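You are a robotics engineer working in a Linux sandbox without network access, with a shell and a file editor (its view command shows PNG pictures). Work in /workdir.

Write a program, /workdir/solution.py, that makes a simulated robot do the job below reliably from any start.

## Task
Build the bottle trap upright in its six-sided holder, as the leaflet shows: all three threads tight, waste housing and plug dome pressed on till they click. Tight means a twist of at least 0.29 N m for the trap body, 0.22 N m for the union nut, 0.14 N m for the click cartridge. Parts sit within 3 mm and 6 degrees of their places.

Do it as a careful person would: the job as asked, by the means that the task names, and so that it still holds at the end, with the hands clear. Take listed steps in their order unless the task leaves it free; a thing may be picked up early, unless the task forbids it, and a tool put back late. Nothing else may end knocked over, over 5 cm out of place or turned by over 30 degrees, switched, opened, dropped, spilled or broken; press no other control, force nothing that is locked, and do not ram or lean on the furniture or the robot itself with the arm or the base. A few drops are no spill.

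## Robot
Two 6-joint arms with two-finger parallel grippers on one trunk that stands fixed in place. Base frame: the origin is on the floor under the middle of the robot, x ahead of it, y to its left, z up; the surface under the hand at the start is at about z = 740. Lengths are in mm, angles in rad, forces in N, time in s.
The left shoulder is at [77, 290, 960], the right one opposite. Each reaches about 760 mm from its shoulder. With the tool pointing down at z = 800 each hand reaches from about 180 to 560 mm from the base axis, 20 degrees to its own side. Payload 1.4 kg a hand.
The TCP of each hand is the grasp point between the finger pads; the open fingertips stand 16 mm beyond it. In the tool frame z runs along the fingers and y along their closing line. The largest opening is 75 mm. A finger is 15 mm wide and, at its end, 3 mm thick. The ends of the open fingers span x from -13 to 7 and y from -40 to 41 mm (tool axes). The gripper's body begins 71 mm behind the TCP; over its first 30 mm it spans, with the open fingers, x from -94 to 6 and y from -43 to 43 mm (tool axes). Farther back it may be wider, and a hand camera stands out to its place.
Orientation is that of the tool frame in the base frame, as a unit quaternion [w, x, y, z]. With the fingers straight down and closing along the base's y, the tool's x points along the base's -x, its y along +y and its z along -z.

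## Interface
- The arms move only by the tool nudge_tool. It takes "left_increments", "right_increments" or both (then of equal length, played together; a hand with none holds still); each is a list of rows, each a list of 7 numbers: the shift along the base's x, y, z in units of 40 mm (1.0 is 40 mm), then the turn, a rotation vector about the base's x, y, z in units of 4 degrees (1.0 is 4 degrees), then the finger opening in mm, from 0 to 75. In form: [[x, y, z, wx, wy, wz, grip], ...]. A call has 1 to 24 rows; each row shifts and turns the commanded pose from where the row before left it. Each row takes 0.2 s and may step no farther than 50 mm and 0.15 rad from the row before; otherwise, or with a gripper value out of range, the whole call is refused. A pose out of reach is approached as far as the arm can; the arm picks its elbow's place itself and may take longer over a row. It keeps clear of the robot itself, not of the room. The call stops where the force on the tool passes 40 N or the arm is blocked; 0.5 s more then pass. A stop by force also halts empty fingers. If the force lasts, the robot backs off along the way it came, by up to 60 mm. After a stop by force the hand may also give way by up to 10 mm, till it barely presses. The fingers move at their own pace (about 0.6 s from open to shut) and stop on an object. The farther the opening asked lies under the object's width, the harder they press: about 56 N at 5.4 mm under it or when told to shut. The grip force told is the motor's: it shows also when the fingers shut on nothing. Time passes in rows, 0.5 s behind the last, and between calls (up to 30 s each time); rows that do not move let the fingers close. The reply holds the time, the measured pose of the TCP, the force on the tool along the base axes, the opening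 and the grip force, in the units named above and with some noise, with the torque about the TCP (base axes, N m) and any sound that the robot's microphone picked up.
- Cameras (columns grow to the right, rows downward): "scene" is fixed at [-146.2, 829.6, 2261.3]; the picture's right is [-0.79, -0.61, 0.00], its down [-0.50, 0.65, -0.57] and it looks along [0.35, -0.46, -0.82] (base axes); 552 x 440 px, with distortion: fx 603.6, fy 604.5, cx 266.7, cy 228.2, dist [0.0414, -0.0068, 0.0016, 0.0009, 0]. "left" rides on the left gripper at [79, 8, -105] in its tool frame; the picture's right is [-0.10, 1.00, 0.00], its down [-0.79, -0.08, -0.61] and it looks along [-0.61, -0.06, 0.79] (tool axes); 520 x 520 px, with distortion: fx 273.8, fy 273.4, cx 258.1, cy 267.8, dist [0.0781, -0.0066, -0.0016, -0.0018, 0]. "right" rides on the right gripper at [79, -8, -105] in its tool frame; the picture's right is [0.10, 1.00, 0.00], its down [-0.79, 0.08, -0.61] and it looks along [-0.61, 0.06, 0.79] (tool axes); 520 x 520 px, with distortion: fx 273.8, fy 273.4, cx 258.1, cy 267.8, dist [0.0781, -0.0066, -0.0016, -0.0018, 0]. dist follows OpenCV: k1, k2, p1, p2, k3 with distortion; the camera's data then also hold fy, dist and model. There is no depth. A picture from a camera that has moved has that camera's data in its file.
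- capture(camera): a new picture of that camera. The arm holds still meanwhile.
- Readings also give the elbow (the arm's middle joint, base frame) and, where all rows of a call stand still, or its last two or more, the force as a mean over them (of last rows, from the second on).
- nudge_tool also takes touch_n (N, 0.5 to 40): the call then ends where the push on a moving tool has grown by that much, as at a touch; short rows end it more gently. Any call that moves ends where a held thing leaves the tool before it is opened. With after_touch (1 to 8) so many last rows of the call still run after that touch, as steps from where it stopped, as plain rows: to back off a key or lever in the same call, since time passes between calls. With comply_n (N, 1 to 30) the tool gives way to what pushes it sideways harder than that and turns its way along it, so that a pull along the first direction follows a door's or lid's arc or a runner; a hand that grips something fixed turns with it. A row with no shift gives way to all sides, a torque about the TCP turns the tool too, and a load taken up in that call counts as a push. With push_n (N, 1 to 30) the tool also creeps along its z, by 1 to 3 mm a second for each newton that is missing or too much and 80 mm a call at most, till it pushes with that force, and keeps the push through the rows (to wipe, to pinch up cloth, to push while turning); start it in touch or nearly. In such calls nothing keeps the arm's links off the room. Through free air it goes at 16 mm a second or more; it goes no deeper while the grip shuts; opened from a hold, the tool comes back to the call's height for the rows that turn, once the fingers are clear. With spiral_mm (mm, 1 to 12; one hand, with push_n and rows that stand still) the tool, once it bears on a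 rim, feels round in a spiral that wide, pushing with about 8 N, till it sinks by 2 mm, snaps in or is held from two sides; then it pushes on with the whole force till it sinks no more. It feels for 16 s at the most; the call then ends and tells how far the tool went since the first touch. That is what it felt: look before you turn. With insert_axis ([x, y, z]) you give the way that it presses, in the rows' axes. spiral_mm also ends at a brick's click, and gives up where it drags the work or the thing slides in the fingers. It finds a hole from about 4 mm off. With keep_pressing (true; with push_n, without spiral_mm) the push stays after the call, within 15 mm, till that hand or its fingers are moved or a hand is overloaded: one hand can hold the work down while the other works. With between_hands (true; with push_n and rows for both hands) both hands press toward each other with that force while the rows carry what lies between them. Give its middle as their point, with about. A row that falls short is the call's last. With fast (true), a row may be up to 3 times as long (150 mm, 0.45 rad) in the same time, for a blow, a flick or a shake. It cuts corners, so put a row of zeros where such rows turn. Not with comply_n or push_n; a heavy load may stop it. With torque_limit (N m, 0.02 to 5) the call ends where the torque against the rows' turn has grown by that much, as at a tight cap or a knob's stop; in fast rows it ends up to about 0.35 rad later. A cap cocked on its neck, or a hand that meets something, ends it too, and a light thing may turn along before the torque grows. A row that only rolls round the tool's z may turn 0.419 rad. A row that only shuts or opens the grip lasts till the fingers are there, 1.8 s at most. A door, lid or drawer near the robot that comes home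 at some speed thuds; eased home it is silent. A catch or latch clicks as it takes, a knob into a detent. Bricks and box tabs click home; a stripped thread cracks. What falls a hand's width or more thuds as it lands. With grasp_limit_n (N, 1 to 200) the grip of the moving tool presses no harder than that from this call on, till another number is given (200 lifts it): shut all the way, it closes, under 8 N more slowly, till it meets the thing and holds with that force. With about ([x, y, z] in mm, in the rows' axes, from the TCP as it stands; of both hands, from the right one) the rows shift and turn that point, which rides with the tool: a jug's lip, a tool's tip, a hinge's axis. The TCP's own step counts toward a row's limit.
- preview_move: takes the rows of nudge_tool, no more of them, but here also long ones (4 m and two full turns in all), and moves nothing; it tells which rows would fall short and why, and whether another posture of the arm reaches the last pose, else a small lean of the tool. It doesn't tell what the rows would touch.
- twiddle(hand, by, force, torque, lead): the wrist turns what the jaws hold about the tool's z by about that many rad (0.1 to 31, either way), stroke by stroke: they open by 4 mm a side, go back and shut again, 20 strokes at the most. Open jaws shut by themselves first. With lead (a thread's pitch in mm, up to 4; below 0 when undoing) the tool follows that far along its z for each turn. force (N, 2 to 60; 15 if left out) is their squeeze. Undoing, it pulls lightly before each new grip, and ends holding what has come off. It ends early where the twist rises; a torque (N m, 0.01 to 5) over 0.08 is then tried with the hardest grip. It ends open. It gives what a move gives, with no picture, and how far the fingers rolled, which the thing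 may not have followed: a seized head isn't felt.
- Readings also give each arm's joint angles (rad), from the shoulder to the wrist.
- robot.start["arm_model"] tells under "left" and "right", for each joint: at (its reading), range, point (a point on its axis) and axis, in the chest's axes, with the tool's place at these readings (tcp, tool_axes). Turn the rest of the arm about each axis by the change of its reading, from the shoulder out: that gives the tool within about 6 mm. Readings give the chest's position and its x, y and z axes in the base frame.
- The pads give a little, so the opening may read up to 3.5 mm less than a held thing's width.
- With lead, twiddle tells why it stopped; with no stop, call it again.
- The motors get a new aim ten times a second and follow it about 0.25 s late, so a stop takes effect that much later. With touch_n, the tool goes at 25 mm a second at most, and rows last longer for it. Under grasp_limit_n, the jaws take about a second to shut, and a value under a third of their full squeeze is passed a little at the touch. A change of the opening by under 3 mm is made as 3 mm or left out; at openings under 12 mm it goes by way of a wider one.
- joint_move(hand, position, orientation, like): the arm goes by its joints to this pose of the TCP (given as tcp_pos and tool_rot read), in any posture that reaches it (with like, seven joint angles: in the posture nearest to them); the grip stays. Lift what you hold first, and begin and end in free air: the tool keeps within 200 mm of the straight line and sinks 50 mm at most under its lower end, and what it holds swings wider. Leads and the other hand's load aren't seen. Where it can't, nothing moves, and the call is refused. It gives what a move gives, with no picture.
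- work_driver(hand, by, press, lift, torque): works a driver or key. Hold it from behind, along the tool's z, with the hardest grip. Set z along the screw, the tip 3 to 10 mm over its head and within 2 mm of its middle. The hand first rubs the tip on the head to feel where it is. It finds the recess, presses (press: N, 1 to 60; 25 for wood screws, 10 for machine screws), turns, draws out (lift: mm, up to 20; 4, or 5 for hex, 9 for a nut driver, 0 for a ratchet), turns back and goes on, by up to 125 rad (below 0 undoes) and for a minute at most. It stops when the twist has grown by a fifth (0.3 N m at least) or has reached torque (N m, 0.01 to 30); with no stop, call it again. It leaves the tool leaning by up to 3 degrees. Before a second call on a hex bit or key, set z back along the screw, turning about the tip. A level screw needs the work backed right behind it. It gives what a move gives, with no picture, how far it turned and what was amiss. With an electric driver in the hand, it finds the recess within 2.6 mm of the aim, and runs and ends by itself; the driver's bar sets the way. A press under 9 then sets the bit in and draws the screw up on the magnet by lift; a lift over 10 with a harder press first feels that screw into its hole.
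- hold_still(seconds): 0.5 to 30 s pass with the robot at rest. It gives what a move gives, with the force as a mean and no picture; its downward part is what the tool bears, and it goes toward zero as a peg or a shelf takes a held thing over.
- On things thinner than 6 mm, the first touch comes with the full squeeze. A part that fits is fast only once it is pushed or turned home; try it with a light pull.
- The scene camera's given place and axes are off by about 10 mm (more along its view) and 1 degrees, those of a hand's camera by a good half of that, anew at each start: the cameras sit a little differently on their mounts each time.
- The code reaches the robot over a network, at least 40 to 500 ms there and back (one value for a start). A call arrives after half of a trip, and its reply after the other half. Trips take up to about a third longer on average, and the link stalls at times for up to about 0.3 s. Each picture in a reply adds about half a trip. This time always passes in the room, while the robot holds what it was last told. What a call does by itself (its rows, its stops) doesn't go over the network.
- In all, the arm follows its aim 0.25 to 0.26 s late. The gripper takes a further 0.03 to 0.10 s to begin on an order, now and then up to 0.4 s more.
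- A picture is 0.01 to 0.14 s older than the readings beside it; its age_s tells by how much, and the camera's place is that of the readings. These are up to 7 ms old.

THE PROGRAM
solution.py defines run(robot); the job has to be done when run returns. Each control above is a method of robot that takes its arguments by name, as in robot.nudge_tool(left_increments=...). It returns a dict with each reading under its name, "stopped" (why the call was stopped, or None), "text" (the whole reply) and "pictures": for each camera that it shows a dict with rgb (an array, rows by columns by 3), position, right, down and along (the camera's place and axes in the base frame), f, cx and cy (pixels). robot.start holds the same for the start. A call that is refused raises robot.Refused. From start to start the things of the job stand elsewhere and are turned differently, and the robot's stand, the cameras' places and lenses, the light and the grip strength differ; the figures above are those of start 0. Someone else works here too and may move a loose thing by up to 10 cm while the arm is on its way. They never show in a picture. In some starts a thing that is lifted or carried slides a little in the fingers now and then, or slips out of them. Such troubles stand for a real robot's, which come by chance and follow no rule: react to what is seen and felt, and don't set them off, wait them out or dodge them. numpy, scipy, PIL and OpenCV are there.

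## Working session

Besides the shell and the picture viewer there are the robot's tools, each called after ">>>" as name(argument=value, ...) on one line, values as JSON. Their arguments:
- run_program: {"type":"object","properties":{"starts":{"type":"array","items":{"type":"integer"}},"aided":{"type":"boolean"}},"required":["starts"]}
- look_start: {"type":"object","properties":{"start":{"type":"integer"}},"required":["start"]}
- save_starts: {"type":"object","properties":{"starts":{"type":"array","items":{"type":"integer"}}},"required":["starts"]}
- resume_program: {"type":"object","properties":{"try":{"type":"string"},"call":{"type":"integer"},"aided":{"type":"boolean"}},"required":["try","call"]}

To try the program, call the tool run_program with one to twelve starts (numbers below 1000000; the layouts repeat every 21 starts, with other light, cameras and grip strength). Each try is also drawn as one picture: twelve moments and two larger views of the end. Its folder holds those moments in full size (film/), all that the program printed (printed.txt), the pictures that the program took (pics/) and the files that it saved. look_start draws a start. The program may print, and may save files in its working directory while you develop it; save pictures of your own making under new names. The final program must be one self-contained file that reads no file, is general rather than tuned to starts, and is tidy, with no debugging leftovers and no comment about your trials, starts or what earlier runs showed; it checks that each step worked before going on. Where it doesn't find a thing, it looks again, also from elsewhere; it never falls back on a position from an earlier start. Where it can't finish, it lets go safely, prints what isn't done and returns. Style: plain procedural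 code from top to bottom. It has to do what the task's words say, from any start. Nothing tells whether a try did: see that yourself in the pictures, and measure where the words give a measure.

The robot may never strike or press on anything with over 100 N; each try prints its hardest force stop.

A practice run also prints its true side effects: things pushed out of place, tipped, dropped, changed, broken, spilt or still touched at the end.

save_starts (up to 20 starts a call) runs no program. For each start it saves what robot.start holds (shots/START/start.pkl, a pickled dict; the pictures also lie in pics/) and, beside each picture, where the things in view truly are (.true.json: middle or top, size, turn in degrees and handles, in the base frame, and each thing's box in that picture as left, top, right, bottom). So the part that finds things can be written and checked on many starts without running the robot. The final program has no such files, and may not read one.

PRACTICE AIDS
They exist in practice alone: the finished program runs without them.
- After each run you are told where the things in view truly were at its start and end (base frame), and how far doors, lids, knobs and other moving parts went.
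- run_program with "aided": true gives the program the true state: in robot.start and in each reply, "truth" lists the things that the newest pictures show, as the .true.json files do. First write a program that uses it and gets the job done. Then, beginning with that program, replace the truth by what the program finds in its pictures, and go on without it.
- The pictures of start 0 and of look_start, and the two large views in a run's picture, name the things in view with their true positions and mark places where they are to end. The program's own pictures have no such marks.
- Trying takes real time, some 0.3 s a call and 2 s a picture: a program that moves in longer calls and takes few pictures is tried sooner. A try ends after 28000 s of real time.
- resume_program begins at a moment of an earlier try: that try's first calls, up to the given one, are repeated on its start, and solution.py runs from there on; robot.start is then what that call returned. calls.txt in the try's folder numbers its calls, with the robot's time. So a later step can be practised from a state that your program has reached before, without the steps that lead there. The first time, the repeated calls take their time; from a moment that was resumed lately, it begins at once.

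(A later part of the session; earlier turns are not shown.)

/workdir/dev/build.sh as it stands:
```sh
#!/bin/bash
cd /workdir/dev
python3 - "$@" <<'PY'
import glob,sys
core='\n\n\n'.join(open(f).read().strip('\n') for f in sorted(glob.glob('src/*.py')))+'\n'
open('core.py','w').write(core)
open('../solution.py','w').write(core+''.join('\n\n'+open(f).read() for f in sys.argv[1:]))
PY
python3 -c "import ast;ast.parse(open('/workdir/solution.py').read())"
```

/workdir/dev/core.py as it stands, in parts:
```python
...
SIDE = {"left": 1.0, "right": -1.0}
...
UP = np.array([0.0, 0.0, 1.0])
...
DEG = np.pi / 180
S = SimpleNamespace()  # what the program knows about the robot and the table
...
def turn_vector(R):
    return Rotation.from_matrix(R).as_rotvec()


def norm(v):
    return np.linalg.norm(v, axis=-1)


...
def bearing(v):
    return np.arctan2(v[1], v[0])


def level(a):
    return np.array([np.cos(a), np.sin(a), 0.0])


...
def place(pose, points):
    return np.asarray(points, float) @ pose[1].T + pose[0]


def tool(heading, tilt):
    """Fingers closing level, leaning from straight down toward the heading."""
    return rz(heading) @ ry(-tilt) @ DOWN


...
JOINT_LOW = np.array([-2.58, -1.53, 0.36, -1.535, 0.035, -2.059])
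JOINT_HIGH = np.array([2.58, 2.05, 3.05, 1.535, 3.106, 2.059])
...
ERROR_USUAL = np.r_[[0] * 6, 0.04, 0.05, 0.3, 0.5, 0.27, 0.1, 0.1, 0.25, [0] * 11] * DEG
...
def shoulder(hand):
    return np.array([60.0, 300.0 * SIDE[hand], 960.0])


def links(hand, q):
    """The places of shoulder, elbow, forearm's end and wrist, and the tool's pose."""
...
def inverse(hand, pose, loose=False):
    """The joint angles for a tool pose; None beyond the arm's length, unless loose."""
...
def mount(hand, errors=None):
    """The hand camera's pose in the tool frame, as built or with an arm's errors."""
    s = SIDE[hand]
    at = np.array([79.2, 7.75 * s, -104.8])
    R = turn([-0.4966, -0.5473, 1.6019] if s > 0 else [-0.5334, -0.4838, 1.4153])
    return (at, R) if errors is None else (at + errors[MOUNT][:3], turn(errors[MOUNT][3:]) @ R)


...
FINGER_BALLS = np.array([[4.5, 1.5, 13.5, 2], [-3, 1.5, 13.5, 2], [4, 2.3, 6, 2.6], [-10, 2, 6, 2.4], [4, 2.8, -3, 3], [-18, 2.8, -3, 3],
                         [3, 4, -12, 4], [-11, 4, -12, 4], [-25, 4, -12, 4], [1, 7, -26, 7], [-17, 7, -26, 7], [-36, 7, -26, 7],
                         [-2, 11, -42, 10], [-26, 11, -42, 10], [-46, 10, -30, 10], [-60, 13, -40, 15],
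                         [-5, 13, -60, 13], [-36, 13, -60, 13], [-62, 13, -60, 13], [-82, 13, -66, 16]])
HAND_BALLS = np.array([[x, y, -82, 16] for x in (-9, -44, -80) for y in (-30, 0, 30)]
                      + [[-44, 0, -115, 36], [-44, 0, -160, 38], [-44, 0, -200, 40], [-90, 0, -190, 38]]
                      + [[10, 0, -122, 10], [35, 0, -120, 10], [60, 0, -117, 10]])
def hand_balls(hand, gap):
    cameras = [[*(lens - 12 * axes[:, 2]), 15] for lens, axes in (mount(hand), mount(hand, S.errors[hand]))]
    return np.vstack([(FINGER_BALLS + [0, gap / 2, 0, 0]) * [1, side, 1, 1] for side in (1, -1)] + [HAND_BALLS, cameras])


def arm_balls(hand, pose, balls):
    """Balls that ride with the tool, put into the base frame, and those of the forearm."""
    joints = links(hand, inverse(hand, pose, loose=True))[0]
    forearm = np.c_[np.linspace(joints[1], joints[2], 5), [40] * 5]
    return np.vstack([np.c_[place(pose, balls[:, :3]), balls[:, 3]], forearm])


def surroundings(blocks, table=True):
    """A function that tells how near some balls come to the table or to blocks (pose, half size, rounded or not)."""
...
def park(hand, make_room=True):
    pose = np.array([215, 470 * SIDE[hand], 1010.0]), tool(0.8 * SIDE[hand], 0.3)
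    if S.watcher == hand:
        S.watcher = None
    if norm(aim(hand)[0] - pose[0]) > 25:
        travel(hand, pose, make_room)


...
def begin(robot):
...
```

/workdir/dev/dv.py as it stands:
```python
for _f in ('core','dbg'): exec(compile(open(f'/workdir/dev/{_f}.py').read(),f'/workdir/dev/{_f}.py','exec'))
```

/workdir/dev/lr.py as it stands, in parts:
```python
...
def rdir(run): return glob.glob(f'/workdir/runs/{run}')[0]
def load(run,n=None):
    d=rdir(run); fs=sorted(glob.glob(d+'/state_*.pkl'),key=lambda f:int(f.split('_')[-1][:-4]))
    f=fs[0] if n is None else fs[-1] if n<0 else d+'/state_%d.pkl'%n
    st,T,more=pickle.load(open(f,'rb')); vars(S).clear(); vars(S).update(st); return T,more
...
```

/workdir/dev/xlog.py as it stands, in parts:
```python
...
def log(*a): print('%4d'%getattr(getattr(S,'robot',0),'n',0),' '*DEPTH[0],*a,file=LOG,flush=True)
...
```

```bash
cd /workdir/dev; cat lg.sh ms.py lr.py sub.py; grep -n '!!' ../runs/046_start24/log.txt | cut -c1-330 | awk '!s[substr($0,8,90)]++' | head -12; W=150 ./lg.sh 046_start24 425 470 | cut -c1-200 | head -40
```

```text
#!/bin/bash
# lg.sh RUN from to [pattern to drop]
awk -v a=$2 -v b=$3 '$1+0>=a && $1+0<=b' /workdir/runs/$1/log.txt | grep -v "${4:-^$}" | sed 's/  */ /g; s/\[ /[/g; s/ \]/]/g' | cut -c1-${W:-200}
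import sys,glob,cv2,numpy as np
d=glob.glob(f'/workdir/runs/{sys.argv[1]}*')[0]; a,b=(map(int,sys.argv[2:4]) if len(sys.argv)>2 else (0,99999))
fs=[f for f in sorted(glob.glob(d+'/s[0-9]*.*g')) if a<=int(f.split('/')[-1][1:-4])<=b][:20]
ims=[cv2.resize(cv2.imread(f),(400,400)) for f in fs]; n=min(4,len(ims)); ims+=[0*ims[0]]*(-len(ims)%n)
cv2.imwrite('/workdir/dev/a.png',np.vstack([np.hstack(ims[k:k+n]) for k in range(0,len(ims),n)]))
exec(open('dv.py').read())
import glob, json, time
SHORT={'trap cup':'cup','cup seal':'seal','trap body':'body','dip tube':'tube','cone washer':'washer','union nut':'nut','waste housing':'housing','basin gasket':'gasket','waste strainer':'strainer','click cartridge':'cartridge','plug dome':'dome'}
H={**{k:(520,100,0) for k in (2,4,9,10,11,14,15,19)},7:(520,50,0),**{k:(520,0,0) for k in (0,1,12,17)},6:(520,-50,0),8:(520,-100,0),18:(520,-100,0),5:(520,-300,0),13:(570,-150,0),**{k:(514.2,-228.6,-45) for k in (3,16,20)}}
def rdir(run): return glob.glob(f'/workdir/runs/{run}')[0]
def load(run,n=None):
    d=rdir(run); fs=sorted(glob.glob(d+'/state_*.pkl'),key=lambda f:int(f.split('_')[-1][:-4]))
    f=fs[0] if n is None else fs[-1] if n<0 else d+'/state_%d.pkl'%n
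    st,T,more=pickle.load(open(f,'rb')); vars(S).clear(); vars(S).update(st); return T,more
def pics(run,lo=1,hi=99999,gap=75.):
    views=[]; S.gap={h:gap for h in SIDE}
    for f in sorted(glob.glob(rdir(run)+'/pics/*.png'),key=lambda f:int(f.split('/')[-1].split('_')[0])):
        k=int(f.split('/')[-1].split('_')[0]); cam=f[:-4].split('_')[-1]
        if lo<=k<=hi and cam in SIDE:
            j=json.load(open(f[:-4]+'.json')); j['rgb']=cv2.imread(f)[...,::-1].copy(); views.append(make_view(j,cam)); views[-1].k=k
    return views
def recal():
    S.errors={h:ERROR_USUAL.copy() for h in SIDE}; S.world*=0
    for _ in range(6): update_errors()
def show_fit(views,name,pose,r=50):
    c=centre_of(name,pose); ims=[]
    for v in views:
        im=crop_draw(v,c,r,[trace(v,part_outline(name),pose)[0]],size=330); cv2.putText(im,'%d %s'%(v.k,v.hand[0]),(3,14),0,.5,(255,255,0),1); ims.append(im)
    return ims
def sub(f,a,b,n=1):
    s=open('src/'+f).read(); assert s.count(a)>=1,(f,a); open('src/'+f,'w').write(s.replace(a,b) if n==0 else s.replace(a,b,n))
def refn(f,name,new):
    """replace a top-level function"""
    import re
    s=open('src/'+f).read(); m=re.search(r'^def %s\(.*?(?=^\S|\Z)'%name,s[:],re.S|re.M)
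    i=s.index('def %s('%name); j=i+4
    m=re.search(r'\n\n\n(?=\S)',s[i:]); j=i+m.start() if m else len(s.rstrip('\n'))
    open('src/'+f,'w').write(s[:i]+new.strip('\n')+s[j:])
1:  71   !! None right hand out of reach, approached as far as the arm can: row 12 (row 12: the arm would meet the robot's body; short by 14.0 mm and 0.035 rad)
2:  72   !! None right hand out of reach, approached as far as the arm can: row 1 (row 1: the arm would meet the robot's body; short by 7.0 mm and 0.017 rad)
3:  82   !! None right hand out of reach, approached as far as the arm can: row 9 (row 9: the arm would meet the robot's body; short by 1.0 mm and 0.052 rad)
192: 431    !! None right hand out of reach, approached as far as the arm can: row 2 (row 2: the arm would meet the robot's body; short by 11.0 mm and 0.0 rad)
193: 432    !! None right hand out of reach, approached as far as the arm can: row 1 (row 1: the arm would meet the robot's body; short by 12.0 mm and 0.0 rad)
194: 433    !! None right hand out of reach, approached as far as the arm can: row 1 (row 1: the arm would meet the robot's body; short by 12.0 mm and 0.0 rad)
195: 434    !! None right hand out of reach, approached as far as the arm can: row 1 (row 1: the arm would meet the robot's body; short by 13.0 mm and 0.0 rad)
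196: 435    !! None right hand out of reach, approached as far as the arm can: row 1 (row 1: the arm would meet the robot's body; short by 12.0 mm and 0.0 rad)
197: 436    !! None right hand out of reach, approached as far as the arm can: row 1 (row 1: the arm would meet the robot's body; short by 12.0 mm and 0.0 rad)
198: 437    !! None right hand out of reach, approached as far as the arm can: row 1 (row 1: the arm would meet the robot's body; short by 13.0 mm and 0.0 rad)
200: 439    !! None right hand out of reach, approached as far as the arm can: row 1 (row 1: the arm would meet the robot's body; short by 12.0 mm and 0.0 rad)
201: 440    !! None right hand out of reach, approached as far as the arm can: row 1 (row 1: the arm would meet the robot's body; short by 12.0 mm and 0.0 rad)
 425 reg r [0.1 -0.6 0.2] 0.72/183
 425 reg l [-1. -0.3 1.2] 0.63/318
 425 see tube 0.64(0.57)/152 moved [0.9 0.2 0.2] at [0.9 0.2 134.2] lean [0.5 0.1] T[tube [510.0, -226.0] yaw 138.0 tilt 0 z [824.0, 924.0]]
 425 SEAT tube 0.64 [0.9 0.2 0.2] [0.5 0.1]
 425 ===== build_in washer t590 cpu87
 425 direct washer 130 0.90
 425 take washer right 0 [15. 22. 0.] q2 2.63
 429 resting washer 14 0.89/128 [1.2 -0.6 -1.] [0. -0. 0.] T[washer [304.0, -354.0] yaw -135.0 tilt 0 z [754.0, 762.0]]
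 431 !! None right hand out of reach, approached as far as the arm can: row 2 (row 2: the arm would meet the robot's body; short by 11.0 mm and 0.0 ra
 432 !! None right hand out of reach, approached as far as the arm can: row 1 (row 1: the arm would meet the robot's body; short by 12.0 mm and 0.0 ra
 433 !! None right hand out of reach, approached as far as the arm can: row 1 (row 1: the arm would meet the robot's body; short by 12.0 mm and 0.0 ra
 434 !! None right hand out of reach, approached as far as the arm can: row 1 (row 1: the arm would meet the robot's body; short by 13.0 mm and 0.0 ra
 435 !! None right hand out of reach, approached as far as the arm can: row 1 (row 1: the arm would meet the robot's body; short by 12.0 mm and 0.0 ra
 436 !! None right hand out of reach, approached as far as the arm can: row 1 (row 1: the arm would meet the robot's body; short by 12.0 mm and 0.0 ra
 437 !! None right hand out of reach, approached as far as the arm can: row 1 (row 1: the arm would meet the robot's body; short by 13.0 mm and 0.0 ra
 438 resting washer 4 0.88/126 [0.3 1.2 -0.1] [0. -0. 0.] T[washer [304.0, -354.0] yaw -135.0 tilt 0 z [754.0, 762.0]]
 439 !! None right hand out of reach, approached as far as the arm can: row 1 (row 1: the arm would meet the robot's body; short by 12.0 mm and 0.0 ra
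 440 !! None right hand out of reach, approached as far as the arm can: row 1 (row 1: the arm would meet the robot's body; short by 12.0 mm and 0.0 ra
 441 !! None right hand out of reach, approached as far as the arm can: row 1 (row 1: the arm would meet the robot's body; short by 13.0 mm and 0.0 ra
 442 !! None right hand out of reach, approached as far as the arm can: row 1 (row 1: the arm would meet the robot's body; short by 11.0 mm and 0.0 ra
 443 !! None right hand out of reach, approached as far as the arm can: row 1 (row 1: the arm would meet the robot's body; short by 13.0 mm and 0.0 ra
 444 !! None right hand out of reach, approached as far as the arm can: row 1 (row 1: the arm would meet the robot's body; short by 13.0 mm and 0.0 ra
 448 taken False gap 59.1
 448 direct washer 95 0.90
 448 take washer right 0 [15. 22. 0.] q2 2.63
 450 resting washer 14 0.90/124 [0.2 0. 0.1] [0. -0.1 -0.] T[washer [304.0, -354.0] yaw -135.0 tilt 0 z [754.0, 762.0]]
 452 !! None right hand out of reach, approached as far as the arm can: row 2 (row 2: the arm would meet the robot's body; short by 9.0 mm and 0.0 rad
 453 !! None right hand out of reach, approached as far as the arm can: row 1 (row 1: the arm would meet the robot's body; short by 13.0 mm and 0.0 ra
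 454 !! None right hand out of reach, approached as far as the arm can: row 1 (row 1: the arm would meet the robot's body; short by 14.0 mm and 0.0 ra
 455 !! None right hand out of reach, approached as far as the arm can: row 1 (row 1: the arm would meet the robot's body; short by 13.0 mm and 0.0 ra
 456 !! None right hand out of reach, approached as far as the arm can: row 1 (row 1: the arm would meet the robot's body; short by 13.0 mm and 0.0 ra
 457 !! None right hand out of reach, approached as far as the arm can: row 1 (row 1: the arm would meet the robot's body; short by 12.0 mm and 0.0 ra
 458 !! None right hand out of reach, approached as far as the arm can: row 1 (row 1: the arm would meet the robot's body; short by 12.0 mm and 0.0 ra
 459 resting washer 4 0.88/126 [-0. -0. -0.2] [0. -0. -0.] T[washer [304.0, -354.0] yaw -135.0 tilt 0 z [754.0, 762.0]]
 460 !! None right hand out of reach, approached as far as the arm can: row 1 (row 1: the arm would meet the robot's body; short by 13.0 mm and 0.0 ra
 461 !! None right hand out of reach, approached as far as the arm can: row 1 (row 1: the arm would meet the robot's body; short by 13.0 mm and 0.0 ra
 462 !! None right hand out of reach, approached as far as the arm can: row 1 (row 1: the arm would meet the robot's body; short by 12.0 mm and 0.0 ra
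 463 !! None right hand out of reach, approached as far as the arm can: row 1 (row 1: the arm would meet the robot's body; short by 14.0 mm and 0.0 ra
 464 !! None right hand out of reach, approached as far as the arm can: row 1 (row 1: the arm would meet the robot's body; short by 12.0 mm and 0.0 ra
 465 !! None right hand out of reach, approached as far as the arm can: row 1 (row 1: the arm would meet the robot's body; short by 12.0 mm and 0.0 ra
```

```bash
cd /workdir/dev; grep -l "meet the robot" ../runs/*/log.txt ../runs/*/printed.txt ../runs/*/calls.txt 2>/dev/null; ls ../runs/046_start24 | grep -v '^s[0-9]' | head -30; head -c 600 ../runs/046_start24/calls.txt; grep -h '!!' ../runs/04[0-6]*/log.txt | sed 's/.*!! //; s/[0-9.]\+/N/g' | sort | uniq -c | sort -rn | cut -c1-250 | head -20
```

```text
../runs/046_start24/log.txt
../runs/046_start26/log.txt
../runs/046_start37/log.txt
calls.txt
film
film.png
log.txt
pics
printed.txt
rec.pkl
solution.py
state_1067.pkl
state_1068.pkl
state_1086.pkl
state_1171.pkl
state_135.pkl
state_161.pkl
state_163.pkl
state_177.pkl
state_238.pkl
state_240.pkl
state_289.pkl
state_312.pkl
state_314.pkl
state_363.pkl
state_364.pkl
state_387.pkl
state_423.pkl
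state_425.pkl
state_569.pkl
state_604.pkl
state_606.pkl
state_626.pkl
1 2.0 s nudge_tool
2 4.0 s nudge_tool
3 4.2 s capture
4 9.7 s nudge_tool
5 9.8 s capture
6 11.7 s nudge_tool
7 11.8 s capture
8 13.8 s nudge_tool
9 14.0 s capture
10 17.1 s nudge_tool
11 17.2 s capture
12 19.0 s nudge_tool
13 19.1 s capture
14 21.6 s nudge_tool
15 21.7 s capture
16 24.6 s nudge_tool
17 24.7 s capture
18 29.6 s nudge_tool
19 29.7 s capture
20 32.3 s nudge_tool
21 32.4 s capture
22 35.1 s nudge_tool
23 35.2 s capture
24 38.9 s nudge_tool
25 39.0 s capture
26 42.5 s nudge_tool
27 42.6 s capture
28 48.5 s nudge_tool
29 50.3 s nudge_tool
30 51.5 s nudge_tool
31 51.7 s capture
32 54    104 None right hand out of reach, approached as far as the arm can: row N (row N: the arm would meet the robot's body; short by N mm and N rad)
     19 None left hand out of reach, approached as far as the arm can: row N (row N: the arm would meet the other arm; short by N mm and N rad)
      7 None heard: snap
      1 stopped in row N (right hand): the held thing left the tool; the commanded pose is now the measured one stopped in row N (right hand): the held thing left the tool; the commanded pose is now the measured one
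```

```bash
cd /workdir/dev; export OMP_NUM_THREADS=1; ./build.sh xlog.py; cat > t14.py <<'E'
exec(open('lr.py').read())
import re
np.set_printoptions(suppress=True,linewidth=200,precision=2)
for run in ('046_start24','046_start26','046_start37'):
    R=pickle.load(open(rdir(run)+'/rec.pkl','rb'))
    ns={int(l.split()[0]):l for l in open(rdir(run)+'/log.txt') if "robot's body" in l}
    last=None
    for r in R:
        if r[0]=='n' and r[1] in ns:
            h='right' if 'right hand' in ns[r[1]] else 'left'
            p=r[2][h]; q=inverse(h,p,True); pts,_=links(h,q)
            if last is None or norm(last-p[0])>3:
                print(run,r[1],h,'tcp',p[0].round(),'q',q,'elbow',pts[1].round(),'fore',pts[2].round(),'wr',pts[3].round(),'cmd-read',(r[3][h][0]-p[0]).round(), 'motorball',place(p,[-90,0,-190]).round())
            last=p[0]
E
python3 t14.py | cut -c1-260
```

```text
046_start24 71 right tcp [ 232. -234.  940.] q [ 0.32 -0.57  2.4   0.91  1.54  0.05] elbow [ -57. -339. 1182.] fore [ 182. -259. 1178.] wr [ 210. -249. 1110.] cmd-read [-13.  -3.  -7.] motorball [ 242. -242. 1150.]
046_start24 82 right tcp [ 114. -390.  952.] q [-0.81 -0.52  2.32  1.36  1.54 -0.69] elbow [ -17. -219. 1189.] fore [ 157. -402. 1193.] wr [ 156. -401. 1119.] cmd-read [ 2. -2. -1.] motorball [ 201. -407. 1143.]
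046_start24 431 right tcp [ 296. -354.  787.] q [-0.31  0.09  2.61  0.13  1.33 -0.48] elbow [ 102. -313. 1223.] fore [ 254. -361. 1027.] wr [ 276. -368.  957.] cmd-read [  5.   1. -20.] motorball [ 309. -363.  996.]
046_start24 557 right tcp [ 298. -354.  786.] q [-0.31  0.1   2.6   0.12  1.33 -0.47] elbow [ 103. -314. 1223.] fore [ 255. -362. 1027.] wr [ 277. -369.  957.] cmd-read [  4.   2. -20.] motorball [ 310. -364.  996.]
046_start24 567 right tcp [ 301. -352.  768.] q [-0.29  0.19  2.61  0.02  1.34 -0.46] elbow [ 126. -320. 1219.] fore [ 259. -360. 1009.] wr [ 281. -366.  938.] cmd-read [-2. -1. 12.] motorball [ 314. -361.  978.]
046_start26 141 right tcp [247.  49. 820.] q [ 1.08  0.3   2.32 -0.18  1.59  0.08] elbow [ 106. -214. 1212.] fore [ 189.  -60. 1031.] wr [212. -17. 975.] cmd-read [-15.   4.  -3.] motorball [ 224.   -2. 1023.]
046_start37 71 right tcp [ 239. -234.  940.] q [ 0.35 -0.59  2.42  0.86  1.57  0.01] elbow [ -59. -344. 1179.] fore [ 178. -257. 1175.] wr [ 208. -246. 1109.] cmd-read [-12.  -2.  -5.] motorball [ 237. -236. 1150.]
```

```bash
cd /workdir/dev; export OMP_NUM_THREADS=1; cat > t14.py <<'E'
exec(open('lr.py').read())
np.set_printoptions(suppress=True,linewidth=200,precision=2)
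plate=surroundings([((np.array([0, 0, 885.0]), np.eye(3)), [145, 420, 20], False)],False)
def seg(p,a,b):
    u=np.clip((p-a)@(b-a)/((b-a)@(b-a)),0,1); return norm(p-a-u*(b-a))
for run in sorted(os.path.basename(d) for d in glob.glob('/workdir/runs/046*')):
    load(run,-1)
    R=pickle.load(open(rdir(run)+'/rec.pkl','rb'))
    ns={int(l.split()[0]):l for l in open(rdir(run)+'/log.txt') if "robot's body" in l}
    last=None
    for r in R:
        if r[0]=='n':
          for h in SIDE:
            p=r[2][h]; q=inverse(h,p,True); pts,_=links(h,q)
            lens=place(p,mount(h)[0]); B=arm_balls(h,p,hand_balls(h,75))
            dp=plate(np.array([[*lens,0]])); du=seg(lens,pts[0],pts[1]); dc=seg(lens,shoulder(h),shoulder(h)-[0,0,60])
            dh=min(seg(b[:3],shoulder(h),shoulder(h)-[0,0,60])-b[3] for b in B[:-7])
            bad=r[1] in ns and h in ns[r[1]]
            if (bad or dp<55 or du<90 or dc<95 or dh<80) and (last is None or norm(last-p[0])>4):
                print(run[-2:],r[1],'BAD' if bad else '   ',h[0],'lens',lens.round(),'plate %.0f upper %.0f column %.0f | hand-plate %.0f hand-col %.0f'%(dp,du,dc,plate(B[:-7]),dh),'tcp',p[0].round())
                last=p[0]
E
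python3 t14.py | cut -c1-200 | head -60
```

```text
Traceback (most recent call last):
  File "/workdir/dev/t14.py", line 6, in <module>
    for run in sorted(os.path.basename(d) for d in glob.glob('/workdir/runs/046*')):
               ~~~~~~^^^^^^^^^^^^^^^^^^^^^^^^^^^^^^^^^^^^^^^^^^^^^^^^^^^^^^^^^^^^^^
  File "/workdir/dev/t14.py", line 6, in <genexpr>
    for run in sorted(os.path.basename(d) for d in glob.glob('/workdir/runs/046*')):
                      ^^
NameError: name 'os' is not defined. Did you forget to import 'os'?
```

```bash
cd /workdir/dev; export OMP_NUM_THREADS=1; sed -i '1a import os' t14.py; python3 t14.py | cut -c1-200 | head -60
```

```text
21 46     r lens [192. 105. 926.] plate 51 upper 306 column 426 | hand-plate 58 hand-col 384 tcp [318.  68. 921.]
21 52     r lens [ 101. -203.  969.] plate 64 upper 89 column 106 | hand-plate 71 hand-col 102 tcp [ 229. -234.  962.]
23 78     r lens [ 165. -313.  983.] plate 81 upper 89 column 108 | hand-plate 92 hand-col 114 tcp [ 281. -299.  924.]
24 30     r lens [ 106. -333. 1035.] plate 130 upper 72 column 94 | hand-plate 55 hand-col 107 tcp [ 202. -387.  962.]
24 71 BAD r lens [ 126. -277. 1005.] plate 100 upper 66 column 83 | hand-plate 77 hand-col 95 tcp [ 232. -234.  940.]
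24 80     r lens [  77. -329. 1061.] plate 156 upper 55 column 106 | hand-plate 33 hand-col 106 tcp [ 120. -394.  955.]
24 82 BAD r lens [  33. -392. 1056.] plate 151 upper 110 column 136 | hand-plate 31 hand-col 70 tcp [ 114. -390.  952.]
24 428     r lens [ 178. -389.  884.] plate 33 upper 150 column 149 | hand-plate 35 hand-col 142 tcp [ 286. -354.  817.]
24 430     r lens [ 185. -391.  863.] plate 40 upper 166 column 159 | hand-plate 41 hand-col 150 tcp [ 293. -355.  797.]
24 431 BAD r lens [ 188. -390.  853.] plate 45 upper 174 column 163 | hand-plate 44 hand-col 153 tcp [ 296. -354.  787.]
24 448     r lens [ 175. -394.  900.] plate 30 upper 143 column 149 | hand-plate 34 hand-col 143 tcp [ 283. -359.  833.]
24 449     r lens [ 178. -394.  880.] plate 33 upper 155 column 152 | hand-plate 35 hand-col 145 tcp [ 286. -358.  814.]
24 451     r lens [ 185. -391.  862.] plate 41 upper 168 column 160 | hand-plate 42 hand-col 150 tcp [ 293. -355.  796.]
24 452 BAD r lens [ 189. -390.  853.] plate 45 upper 174 column 164 | hand-plate 45 hand-col 154 tcp [ 297. -354.  788.]
24 469     r lens [ 177. -393.  900.] plate 32 upper 144 column 149 | hand-plate 35 hand-col 143 tcp [ 285. -358.  834.]
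24 470     r lens [ 181. -393.  880.] plate 36 upper 156 column 154 | hand-plate 38 hand-col 147 tcp [ 289. -357.  814.]
24 472     r lens [ 187. -392.  860.] plate 42 upper 170 column 162 | hand-plate 43 hand-col 152 tcp [ 295. -356.  794.]
24 473 BAD r lens [ 188. -392.  854.] plate 44 upper 174 column 164 | hand-plate 44 hand-col 154 tcp [ 295. -355.  788.]
24 490     r lens [ 174. -394.  900.] plate 29 upper 142 column 147 | hand-plate 32 hand-col 141 tcp [ 282. -358.  834.]
24 491     r lens [ 179. -392.  882.] plate 34 upper 153 column 151 | hand-plate 35 hand-col 144 tcp [ 287. -356.  816.]
24 493     r lens [ 184. -391.  863.] plate 39 upper 166 column 158 | hand-plate 41 hand-col 149 tcp [ 292. -354.  797.]
24 494 BAD r lens [ 187. -390.  855.] plate 43 upper 172 column 162 | hand-plate 43 hand-col 152 tcp [ 294. -354.  789.]
24 511     r lens [ 175. -391.  903.] plate 30 upper 140 column 147 | hand-plate 35 hand-col 140 tcp [ 283. -356.  837.]
24 512     r lens [ 181. -390.  882.] plate 36 upper 154 column 152 | hand-plate 37 hand-col 145 tcp [ 289. -355.  816.]
24 514     r lens [ 187. -389.  862.] plate 42 upper 168 column 160 | hand-plate 43 hand-col 151 tcp [ 295. -353.  796.]
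24 515 BAD r lens [ 188. -389.  854.] plate 45 upper 173 column 163 | hand-plate 45 hand-col 153 tcp [ 296. -352.  789.]
24 532     r lens [ 175. -392.  901.] plate 30 upper 141 column 147 | hand-plate 34 hand-col 141 tcp [ 283. -356.  835.]
24 533     r lens [ 180. -393.  882.] plate 35 upper 154 column 153 | hand-plate 36 hand-col 145 tcp [ 288. -356.  816.]
24 535     r lens [ 184. -391.  862.] plate 39 upper 167 column 158 | hand-plate 40 hand-col 149 tcp [ 292. -354.  797.]
24 536 BAD r lens [ 187. -391.  854.] plate 43 upper 173 column 163 | hand-plate 43 hand-col 152 tcp [ 295. -354.  789.]
24 553     r lens [ 175. -393.  901.] plate 30 upper 142 column 148 | hand-plate 34 hand-col 141 tcp [ 283. -358.  835.]
24 554     r lens [ 182. -392.  880.] plate 37 upper 155 column 153 | hand-plate 38 hand-col 146 tcp [ 290. -356.  815.]
24 556     r lens [ 186. -390.  861.] plate 42 upper 168 column 160 | hand-plate 43 hand-col 151 tcp [ 295. -355.  796.]
24 557 BAD r lens [ 189. -390.  852.] plate 46 upper 175 column 164 | hand-plate 46 hand-col 155 tcp [ 298. -354.  786.]
24 559     r lens [ 193. -388.  841.] plate 54 upper 184 column 170 | hand-plate 50 hand-col 159 tcp [ 302. -352.  775.]
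24 567 BAD r lens [ 193. -388.  834.] plate 57 upper 189 column 173 | hand-plate 51 hand-col 161 tcp [ 301. -352.  768.]
26 141 BAD r lens [185. -64. 848.] plate 44 upper 272 column 272 | hand-plate 28 hand-col 262 tcp [247.  49. 820.]
26 156 BAD r lens [185. -64. 843.] plate 46 upper 273 column 273 | hand-plate 28 hand-col 260 tcp [247.  49. 816.]
33 49     r lens [ 112. -192.  956.] plate 51 upper 102 column 120 | hand-plate 63 hand-col 113 tcp [ 238. -226.  942.]Traceback (most recent call last):
  File "/workdir/dev/t14.py", line 8, in <module>
    load(run,-1)
    ~~~~^^^^^^^^
  File "<string>", line 8, in load
IndexError: list index out of range
```

```bash
cd /workdir/dev; cat > e20.py <<'E'
import pickle
def run(robot):
    begin(robot)
    hand='right'
    park(hand,False) if False else None
    rnd=np.random.default_rng(0); out=[]
    start=S.command[hand]
    def rows(poses):
        R=[]; b=start
        for p in poses:
            R.append([*((p[0]-b[0])/40),*(turn_vector(p[1]@b[1].T)/(4*DEG)),60.]); b=p
        return np.array(R).tolist()
    body=surroundings([((np.array([0,0,820.]),np.eye(3)),[140,420,85],False)],False)
    n=0
    while n<420:
        at=np.array([rnd.uniform(20,330),rnd.uniform(-560,0),rnd.uniform(750,1000 if n%3==0 else 800)])
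        if n%2: at[1]=rnd.uniform(-560,-400); at[0]=rnd.uniform(20,250)
        b=bearing(at-shoulder(hand))
        R=tool(b+rnd.uniform(-1.9,1.9),rnd.uniform(-0.7,0.9))
        q=inverse(hand,(at,R))
        if q is None or min((q-JOINT_LOW).min(),(JOINT_HIGH-q).min())<0.05: continue
        d=body(arm_balls(hand,(at,R),hand_balls(hand,60)))
        if not 0<d<60: continue
        n+=1
        far=at+130*level(b)+[0,0,0]; 
        mid=np.array([*far[:2],max(at[2],930)])
        try: r=robot.preview_move(right_increments=rows([(mid,tool(b,0.2)),(mid,R),(far,R),(at,R)]))
        except robot.Refused as e: print('refused',e); continue
        out.append((at,R,r['text']))
        if n<6: print(r['text'])
    pickle.dump(out,open('prev.pkl','wb'))
E
./build.sh e20.py
```

```text
(no output)
```

>>> run_program(starts=[37])

```text
start 37: the program ran to its end; ended at 57 s after 420 calls; force stops 0; side effects: none; picture: runs/047_start37/film.png
truly, at the start (base frame, mm): trap cup middle [665.0, 25.0, 769.0], turned -127.0 degrees; cup seal middle [352.0, -305.0, 756.0], turned -135.0 degrees; dip tube middle [467.0, -5.0, 790.0], turned 70.0 degrees; cone washer middle [305.0, -353.0, 758.0], turned -134.0 degrees; basin gasket middle [531.0, -613.0, 744.0], turned -116.0 degrees; waste strainer middle [101.0, -471.0, 751.0], turned 129.0 degrees; trap body middle [475.0, -131.0, 766.0], turned 95.0 degrees; union nut middle [650.0, -86.0, 752.0], turned 148.0 degrees; waste housing middle [659.0, -201.0, 764.0], turned -102.0 degrees; click cartridge middle [434.0, -478.0, 751.0], turned 21.0 degrees; plug dome middle [448.0, -371.0, 751.0], turned 103.0 degrees
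truly, at the end (base frame, mm): trap cup middle [665.0, 25.0, 769.0], turned -127.0 degrees; cup seal middle [352.0, -305.0, 756.0], turned -135.0 degrees; dip tube middle [467.0, -5.0, 790.0], turned 70.0 degrees; cone washer middle [305.0, -353.0, 758.0], turned -134.0 degrees; basin gasket middle [531.0, -613.0, 744.0], turned -116.0 degrees; waste strainer middle [101.0, -471.0, 751.0], turned 129.0 degrees; trap body middle [475.0, -131.0, 766.0], turned 95.0 degrees; union nut middle [650.0, -86.0, 752.0], turned 148.0 degrees; waste housing middle [659.0, -201.0, 764.0], turned -102.0 degrees; click cartridge middle [434.0, -478.0, 751.0], turned 21.0 degrees; plug dome middle [448.0, -371.0, 751.0], turned 103.0 degrees
every row is in reach
every row is in reach
right hand would fall short: row 4 (row 4: the arm would meet the robot's body; short by 18.0 mm and 0.0 rad; no clear posture reaches the last pose from here; it does with the tool turned by [-0.367, 0.349, 0.14] rad about the base axes)
right hand would fall short: row 4 (row 4: the arm would meet the robot's body; short by 4.0 mm and 0.0 rad; no clear posture reaches the last pose from here; it does with the tool turned by [0.262, 0.017, -0.052] rad about the base axes)
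every row is in reach
```

```bash
cd /workdir/dev; export OMP_NUM_THREADS=1; cat > t15.py <<'E'
exec(open('lr.py').read())
import re
from scipy.optimize import minimize, differential_evolution
np.set_printoptions(suppress=True,linewidth=200,precision=1)
S.errors={h:ERROR_USUAL*0 for h in SIDE}
D=pickle.load(open(rdir('047_start37')+'/prev.pkl','rb'))
X=[]
for at,R,t in D:
    if 'every row' in t: X.append((at,R,0)); continue
    m=re.search(r'row 4: ([^;]*); short by ([\d.]+) mm and ([\d.]+)',t)
    if m and "robot's body" in m.group(1): X.append((at,R,max(float(m.group(2)),.5)))
    elif not m and 'row 4' not in t and '-4' not in t and 'rows' not in t: X.append((at,R,0))
    elif len(X)%9==0: print(t[:250])
print(len(X),sum(x[2]>0 for x in X))
B=np.array([arm_balls('right',(a,R),hand_balls('right',60)) for a,R,_ in X]); bad=np.array([x[2]>0 for x in X])
nf=2*len(FINGER_BALLS); nh=len(HAND_BALLS)
def boxd(P,lo,hi):
    o=np.maximum(lo-P,P-hi); return norm(np.maximum(o,0))+np.minimum(o.max(-1),0)
def dist(p):
    x1,y1,z1,mf,mh,mc,x2,y2,z2a,z2b=p
    d=np.minimum(boxd(B[...,:3],np.array([-300,-y1,0]),np.array([x1,y1,z1])),boxd(B[...,:3],np.array([-300,-y2,z2a]),np.array([x2,y2,z2b])))-B[...,3]
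    m=np.r_[[mf]*nf,[mh]*nh,[mc]*2,[mh]*5]
    return (d-m).min(1)
def loss(p): d=dist(p); return np.logaddexp(0,np.where(bad,d,-d)/2).sum()
r=differential_evolution(loss,[(60,200),(200,500),(750,900),(-10,40),(-10,40),(-10,50),(60,200),(300,500),(800,900),(860,960)],maxiter=60,popsize=8,seed=0,tol=1e-3)
d=dist(r.x); print(r.x,r.fun,'wrong',((d<0)!=bad).sum(),d[bad&(d>0)],d[~bad&(d<0)])
pickle.dump((X,B,bad),open('prevX.pkl','wb'))
E
timeout 500 python3 t15.py
```

```text
420 91
[ 97.2 291.5 833.8  15.3   6.1   8.3 144.2 421.3 801.9 900.7] 234.06736071145727 wrong 61 [ 2.4  8.9  2.7  0.5  3.9 10.1  0.5  2.8  0.7  5.5 41.1  4.2  2.  11.7 15.2  1.4  7.9 12.   5.6  1.   0.4  3.5  4.5 24.5 20.6  0.4  2.8  2.4  2.3  3.2  0.1 18.9  4.7] [ -3.2  -4.3  -9.3  -2.1  -0.7  -8.3  -7.7  -2.   -3.3  -7.5  -2.3  -3.  -19.2 -16.3  -8.7  -2.8  -1.8  -0.9  -3.9 -16.4  -3.4  -5.8  -9.9  -5.2 -12.7 -17.4  -4.2  -9.5]
```

```bash
cd /workdir/dev; export OMP_NUM_THREADS=1; cat > t16.py <<'E'
exec(open('lr.py').read())
from scipy.optimize import minimize, differential_evolution
np.set_printoptions(suppress=True,linewidth=200,precision=1)
X,B,bad=pickle.load(open('prevX.pkl','rb'))
nf=2*len(FINGER_BALLS); nh=len(HAND_BALLS)
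import matplotlib; matplotlib.use('Agg'); import matplotlib.pyplot as P
f,A=P.subplots(2,3,figsize=(18,11))
good=B[~bad].reshape(-1,B.shape[1],4)
for k,(nm,sl) in enumerate((('cam',slice(nf+nh,nf+nh+1)),('tcp',slice(0,1)),('hand',slice(nf,nf+nh)))):
    for row in (0,1):
        a=A[row,k]
        for m,c in ((~bad,'g'),(bad,'r')):
            p=B[m][:,sl,:3].reshape(-1,3)
            if row==0: p=p[p[:,1]>-420]; a.plot(p[:,0],p[:,2],c+'.',ms=5 if k<2 else 2)
            else: p=p[p[:,0]<150]; a.plot(p[:,1],p[:,2],c+'.',ms=5 if k<2 else 2)
        a.set_title(nm+(' x-z',' y-z')[row]); a.set_aspect(1); a.grid()
P.tight_layout(); P.savefig('a.png',dpi=80)
E
python3 t16.py
```

```text
Traceback (most recent call last):
  File "/workdir/dev/t16.py", line 6, in <module>
    import matplotlib; matplotlib.use('Agg'); import matplotlib.pyplot as P
    ^^^^^^^^^^^^^^^^^
ModuleNotFoundError: No module named 'matplotlib'
```

View /workdir/dev/a.png

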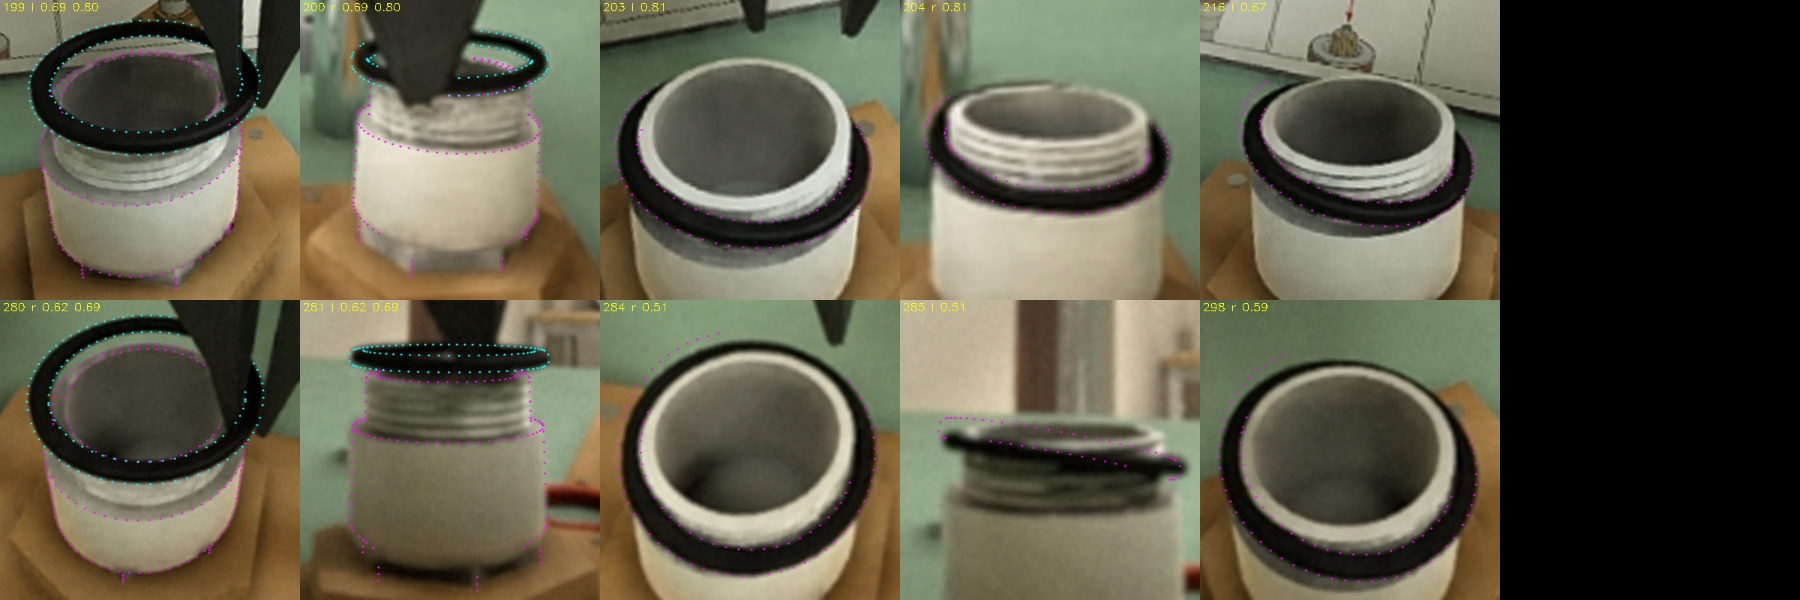

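```bash
cd /workdir/dev; export OMP_NUM_THREADS=1; cat > t16.py <<'E'
exec(open('lr.py').read())
X,B,bad=pickle.load(open('prevX.pkl','rb'))
nf=2*len(FINGER_BALLS); nh=len(HAND_BALLS)
rows=[]
for row in (0,1):
    ims=[]
    for k,(nm,sl) in enumerate((('cam',[nf+nh]),('tcp',[0]),('body',[nf+9,nf+10]))):
        im=np.full((450,450,3),255,np.uint8); x0=(-50,-700)[row]
        for g in range(0,450,50): cv2.line(im,(g,0),(g,450),(220,)*3); cv2.line(im,(0,g),(450,g),(220,)*3); cv2.putText(im,str(x0+g),(g,445),0,.35,(0,0,0)); cv2.putText(im,str(1150-g),(0,g+10),0,.35,(0,0,0))
        for m,c in ((~bad,(0,160,0)),(bad,(0,0,255))):
            p=B[m][:,sl,:3].reshape(-1,3); p=p[p[:,1]>-420] if row==0 else p[p[:,0]<150]
            for q in p: cv2.circle(im,(int(q[row]-x0),int(1150-q[2])),2,c,-1)
        cv2.putText(im,nm,(200,15),0,.5,(0,0,0)); ims.append(im)
    rows.append(np.hstack(ims))
cv2.imwrite('a.png',np.vstack(rows))
E
python3 t16.py
```

```text
(no output)
```

View /workdir/dev/a.png

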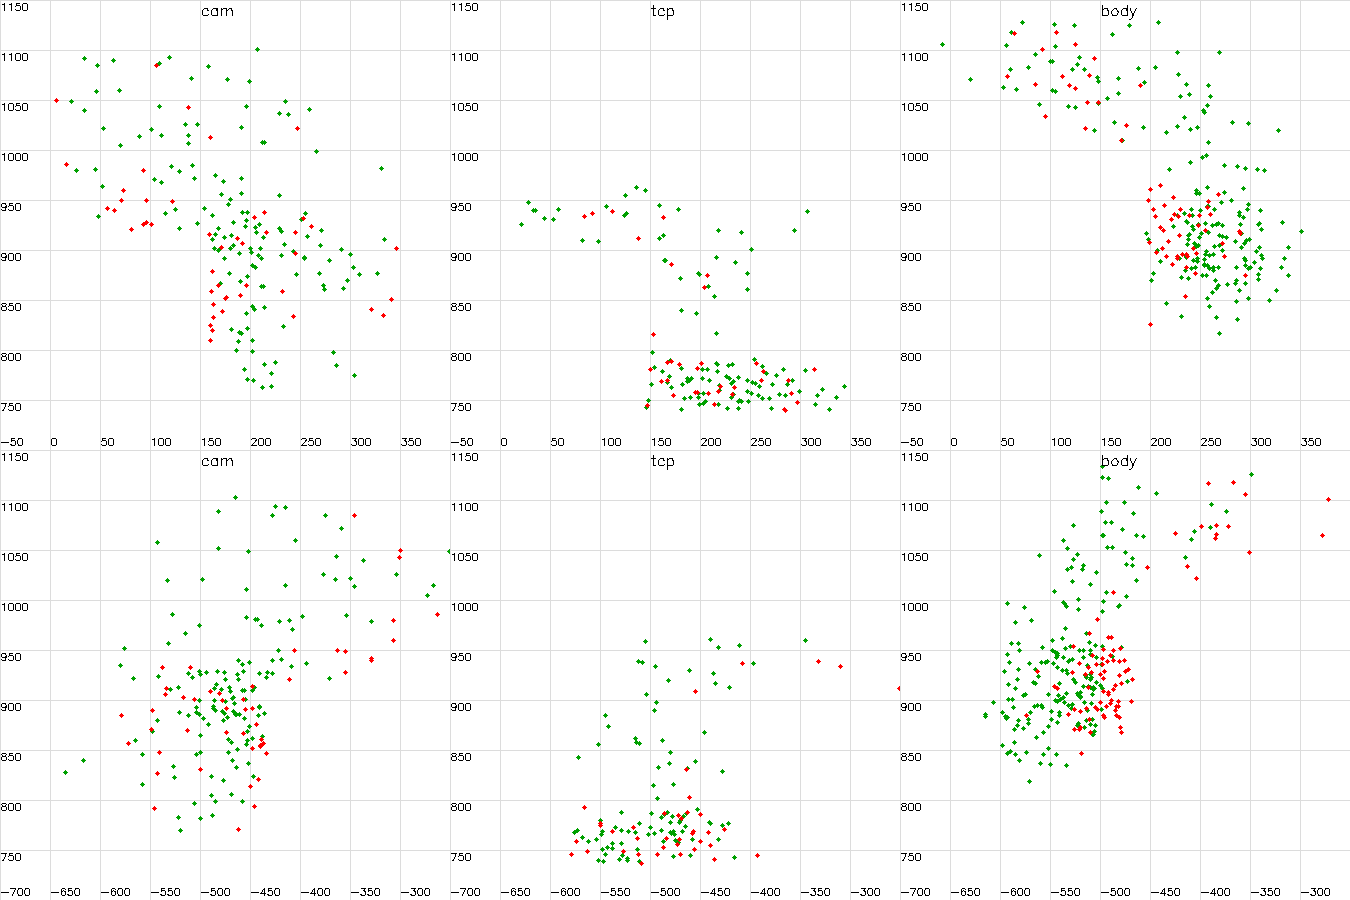

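```bash
cd /workdir/dev; export OMP_NUM_THREADS=1; cat > t16.py <<'E'
exec(open('lr.py').read())
from scipy.optimize import minimize, differential_evolution
np.set_printoptions(suppress=True,linewidth=200,precision=1)
X,B,bad=pickle.load(open('prevX.pkl','rb'))
AT=np.array([x[0] for x in X]); RR=np.array([x[1] for x in X]); short=np.array([x[2] for x in X])
low=AT[:,2]<830
AT,RR,bad,short,B=AT[low],RR[low],bad[low],short[low],B[low]; print(len(AT),bad.sum())
def boxd(P,lo,hi):
    o=np.maximum(lo-P,P-hi); return norm(np.maximum(o,0))+np.minimum(o.max(-1),0)
def dist(p):
    x1,y1,z0,z1=p[:4]; sp=p[4:].reshape(-1,3)
    P=AT[:,None]+np.einsum('nij,kj->nki',RR,np.c_[sp[:,0],0*sp[:,0],sp[:,1]])
    return boxd(P,np.array([-300,-y1,z0]),np.array([x1,y1,z1]))-sp[:,2]
def loss(p):
    d=dist(p).min(1); return np.logaddexp(0,np.where(bad,d,-d)/2).sum()+0.02*(np.abs(-d-short*.8)[bad]).sum()
for seed in (0,1):
    r=differential_evolution(loss,[(100,170),(380,450),(600,870),(800,920),(60,110),(-130,-90),(10,70),(-80,0),(-130,-60),(20,90),(-80,0),(-220,-130),(20,90),(-40,10),(-50,20),(0,60)],maxiter=300,popsize=8,seed=seed,tol=1e-3)
    D=dist(r.x); d=D.min(1); print(r.x[:4],r.x[4:].reshape(-1,3).tolist(),r.fun,'wrong',((d<0)!=bad).sum(),d[bad&(d>0)],d[~bad&(d<0)],np.bincount(D.argmin(1)[bad]))
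E
timeout 560 python3 t16.py | sed 's/\(\.[0-9]\)[0-9]\+/\1/g'
```

```text
324 78
[142.1 414.3 807.  854.6] [[78.1, -121.9, 38.3], [-41.6, -60.3, 88.1], [-45.8, -200.2, 59.6], [-15.4, -14.0, 25.8]] 111.2 wrong 32 [ 1.7  1.5  0.1  2.5  1.7 11.2  5.3  2.3  4.   5.1  1.1  2.6  6.1  4.2  3.5  1. ] [ -3.4  -5.7  -0.7 -12.  -13.8  -3.7  -4.7 -24.6 -16.3  -1.8  -1.   -0.5  -2.9  -1.3 -18.5  -0.5] [21 57]
[141.7 413.8 812.5 852. ] [[81.8, -119.1, 36.9], [-41.4, -60.0, 88.8], [0.0, -168.2, 63.7], [-11.8, -4.0, 23.4]] 110.4 wrong 30 [ 1.4  1.3  2.3  1.4 11.2  5.3  1.4  4.9  4.1  0.6  3.4  6.1  5.4  3.8  1.1] [ -3.5  -6.1  -0.7 -10.6 -14.2  -2.8  -5.7 -24.8 -16.7  -1.6  -0.5  -3.1  -1.1 -18.6  -0.3] [20 56  2]
```

```bash
cd /workdir/dev; export OMP_NUM_THREADS=1; cat > t16.py <<'E'
exec(open('lr.py').read())
np.set_printoptions(suppress=True,linewidth=200,precision=0)
X,B,bad=pickle.load(open('prevX.pkl','rb'))
I=np.eye(3)
for big in ([[-41,0,-60,88]],[[-41,30,-55,62],[-41,-30,-55,62],[-44,0,-130,65]],[[-41,30,-50,70],[-41,-30,-50,70]],[[-41,30,-60,70],[-41,-30,-60,70],[-44,0,-190,60]]):
  G=np.array([[80,0,-120,38]]+big,float)
  own=surroundings([((np.array([0,0,831.]),I),[141,414,22],False)]+[((shoulder(h)-35*UP,I),[45,45,75],True) for h in SIDE],False)
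  d=np.array([own(np.c_[place((a,R),G[:,:3]),G[:,3]]) for a,R,_ in X])
  print(big,[(m,int((bad&(d>m)).sum()),int((~bad&(d<=m)).sum())) for m in (-5,0,5,10,15)],np.sort(d[bad])[-8:])
E
python3 t16.py
```

```text
[[-41, 0, -60, 88]] [(-5, 33, 10), (0, 22, 20), (5, 6, 38), (10, 2, 61), (15, 0, 96)] [ 5.  5.  5.  6.  6.  8. 12. 14.]
[[-41, 30, -55, 62], [-41, -30, -55, 62], [-44, 0, -130, 65]] [(-5, 39, 10), (0, 29, 20), (5, 13, 36), (10, 5, 57), (15, 4, 81)] [ 8.  8.  9. 14. 17. 17. 18. 31.]
[[-41, 30, -50, 70], [-41, -30, -50, 70]] [(-5, 25, 23), (0, 17, 40), (5, 7, 57), (10, 2, 79), (15, 1, 106)] [ 5.  5.  6.  6.  7. 10. 10. 18.]
[[-41, 30, -60, 70], [-41, -30, -60, 70], [-44, 0, -190, 60]] [(-5, 27, 23), (0, 14, 38), (5, 7, 54), (10, 2, 77), (15, 1, 103)] [ 5.  5.  6.  7.  7. 10. 10. 27.]
```

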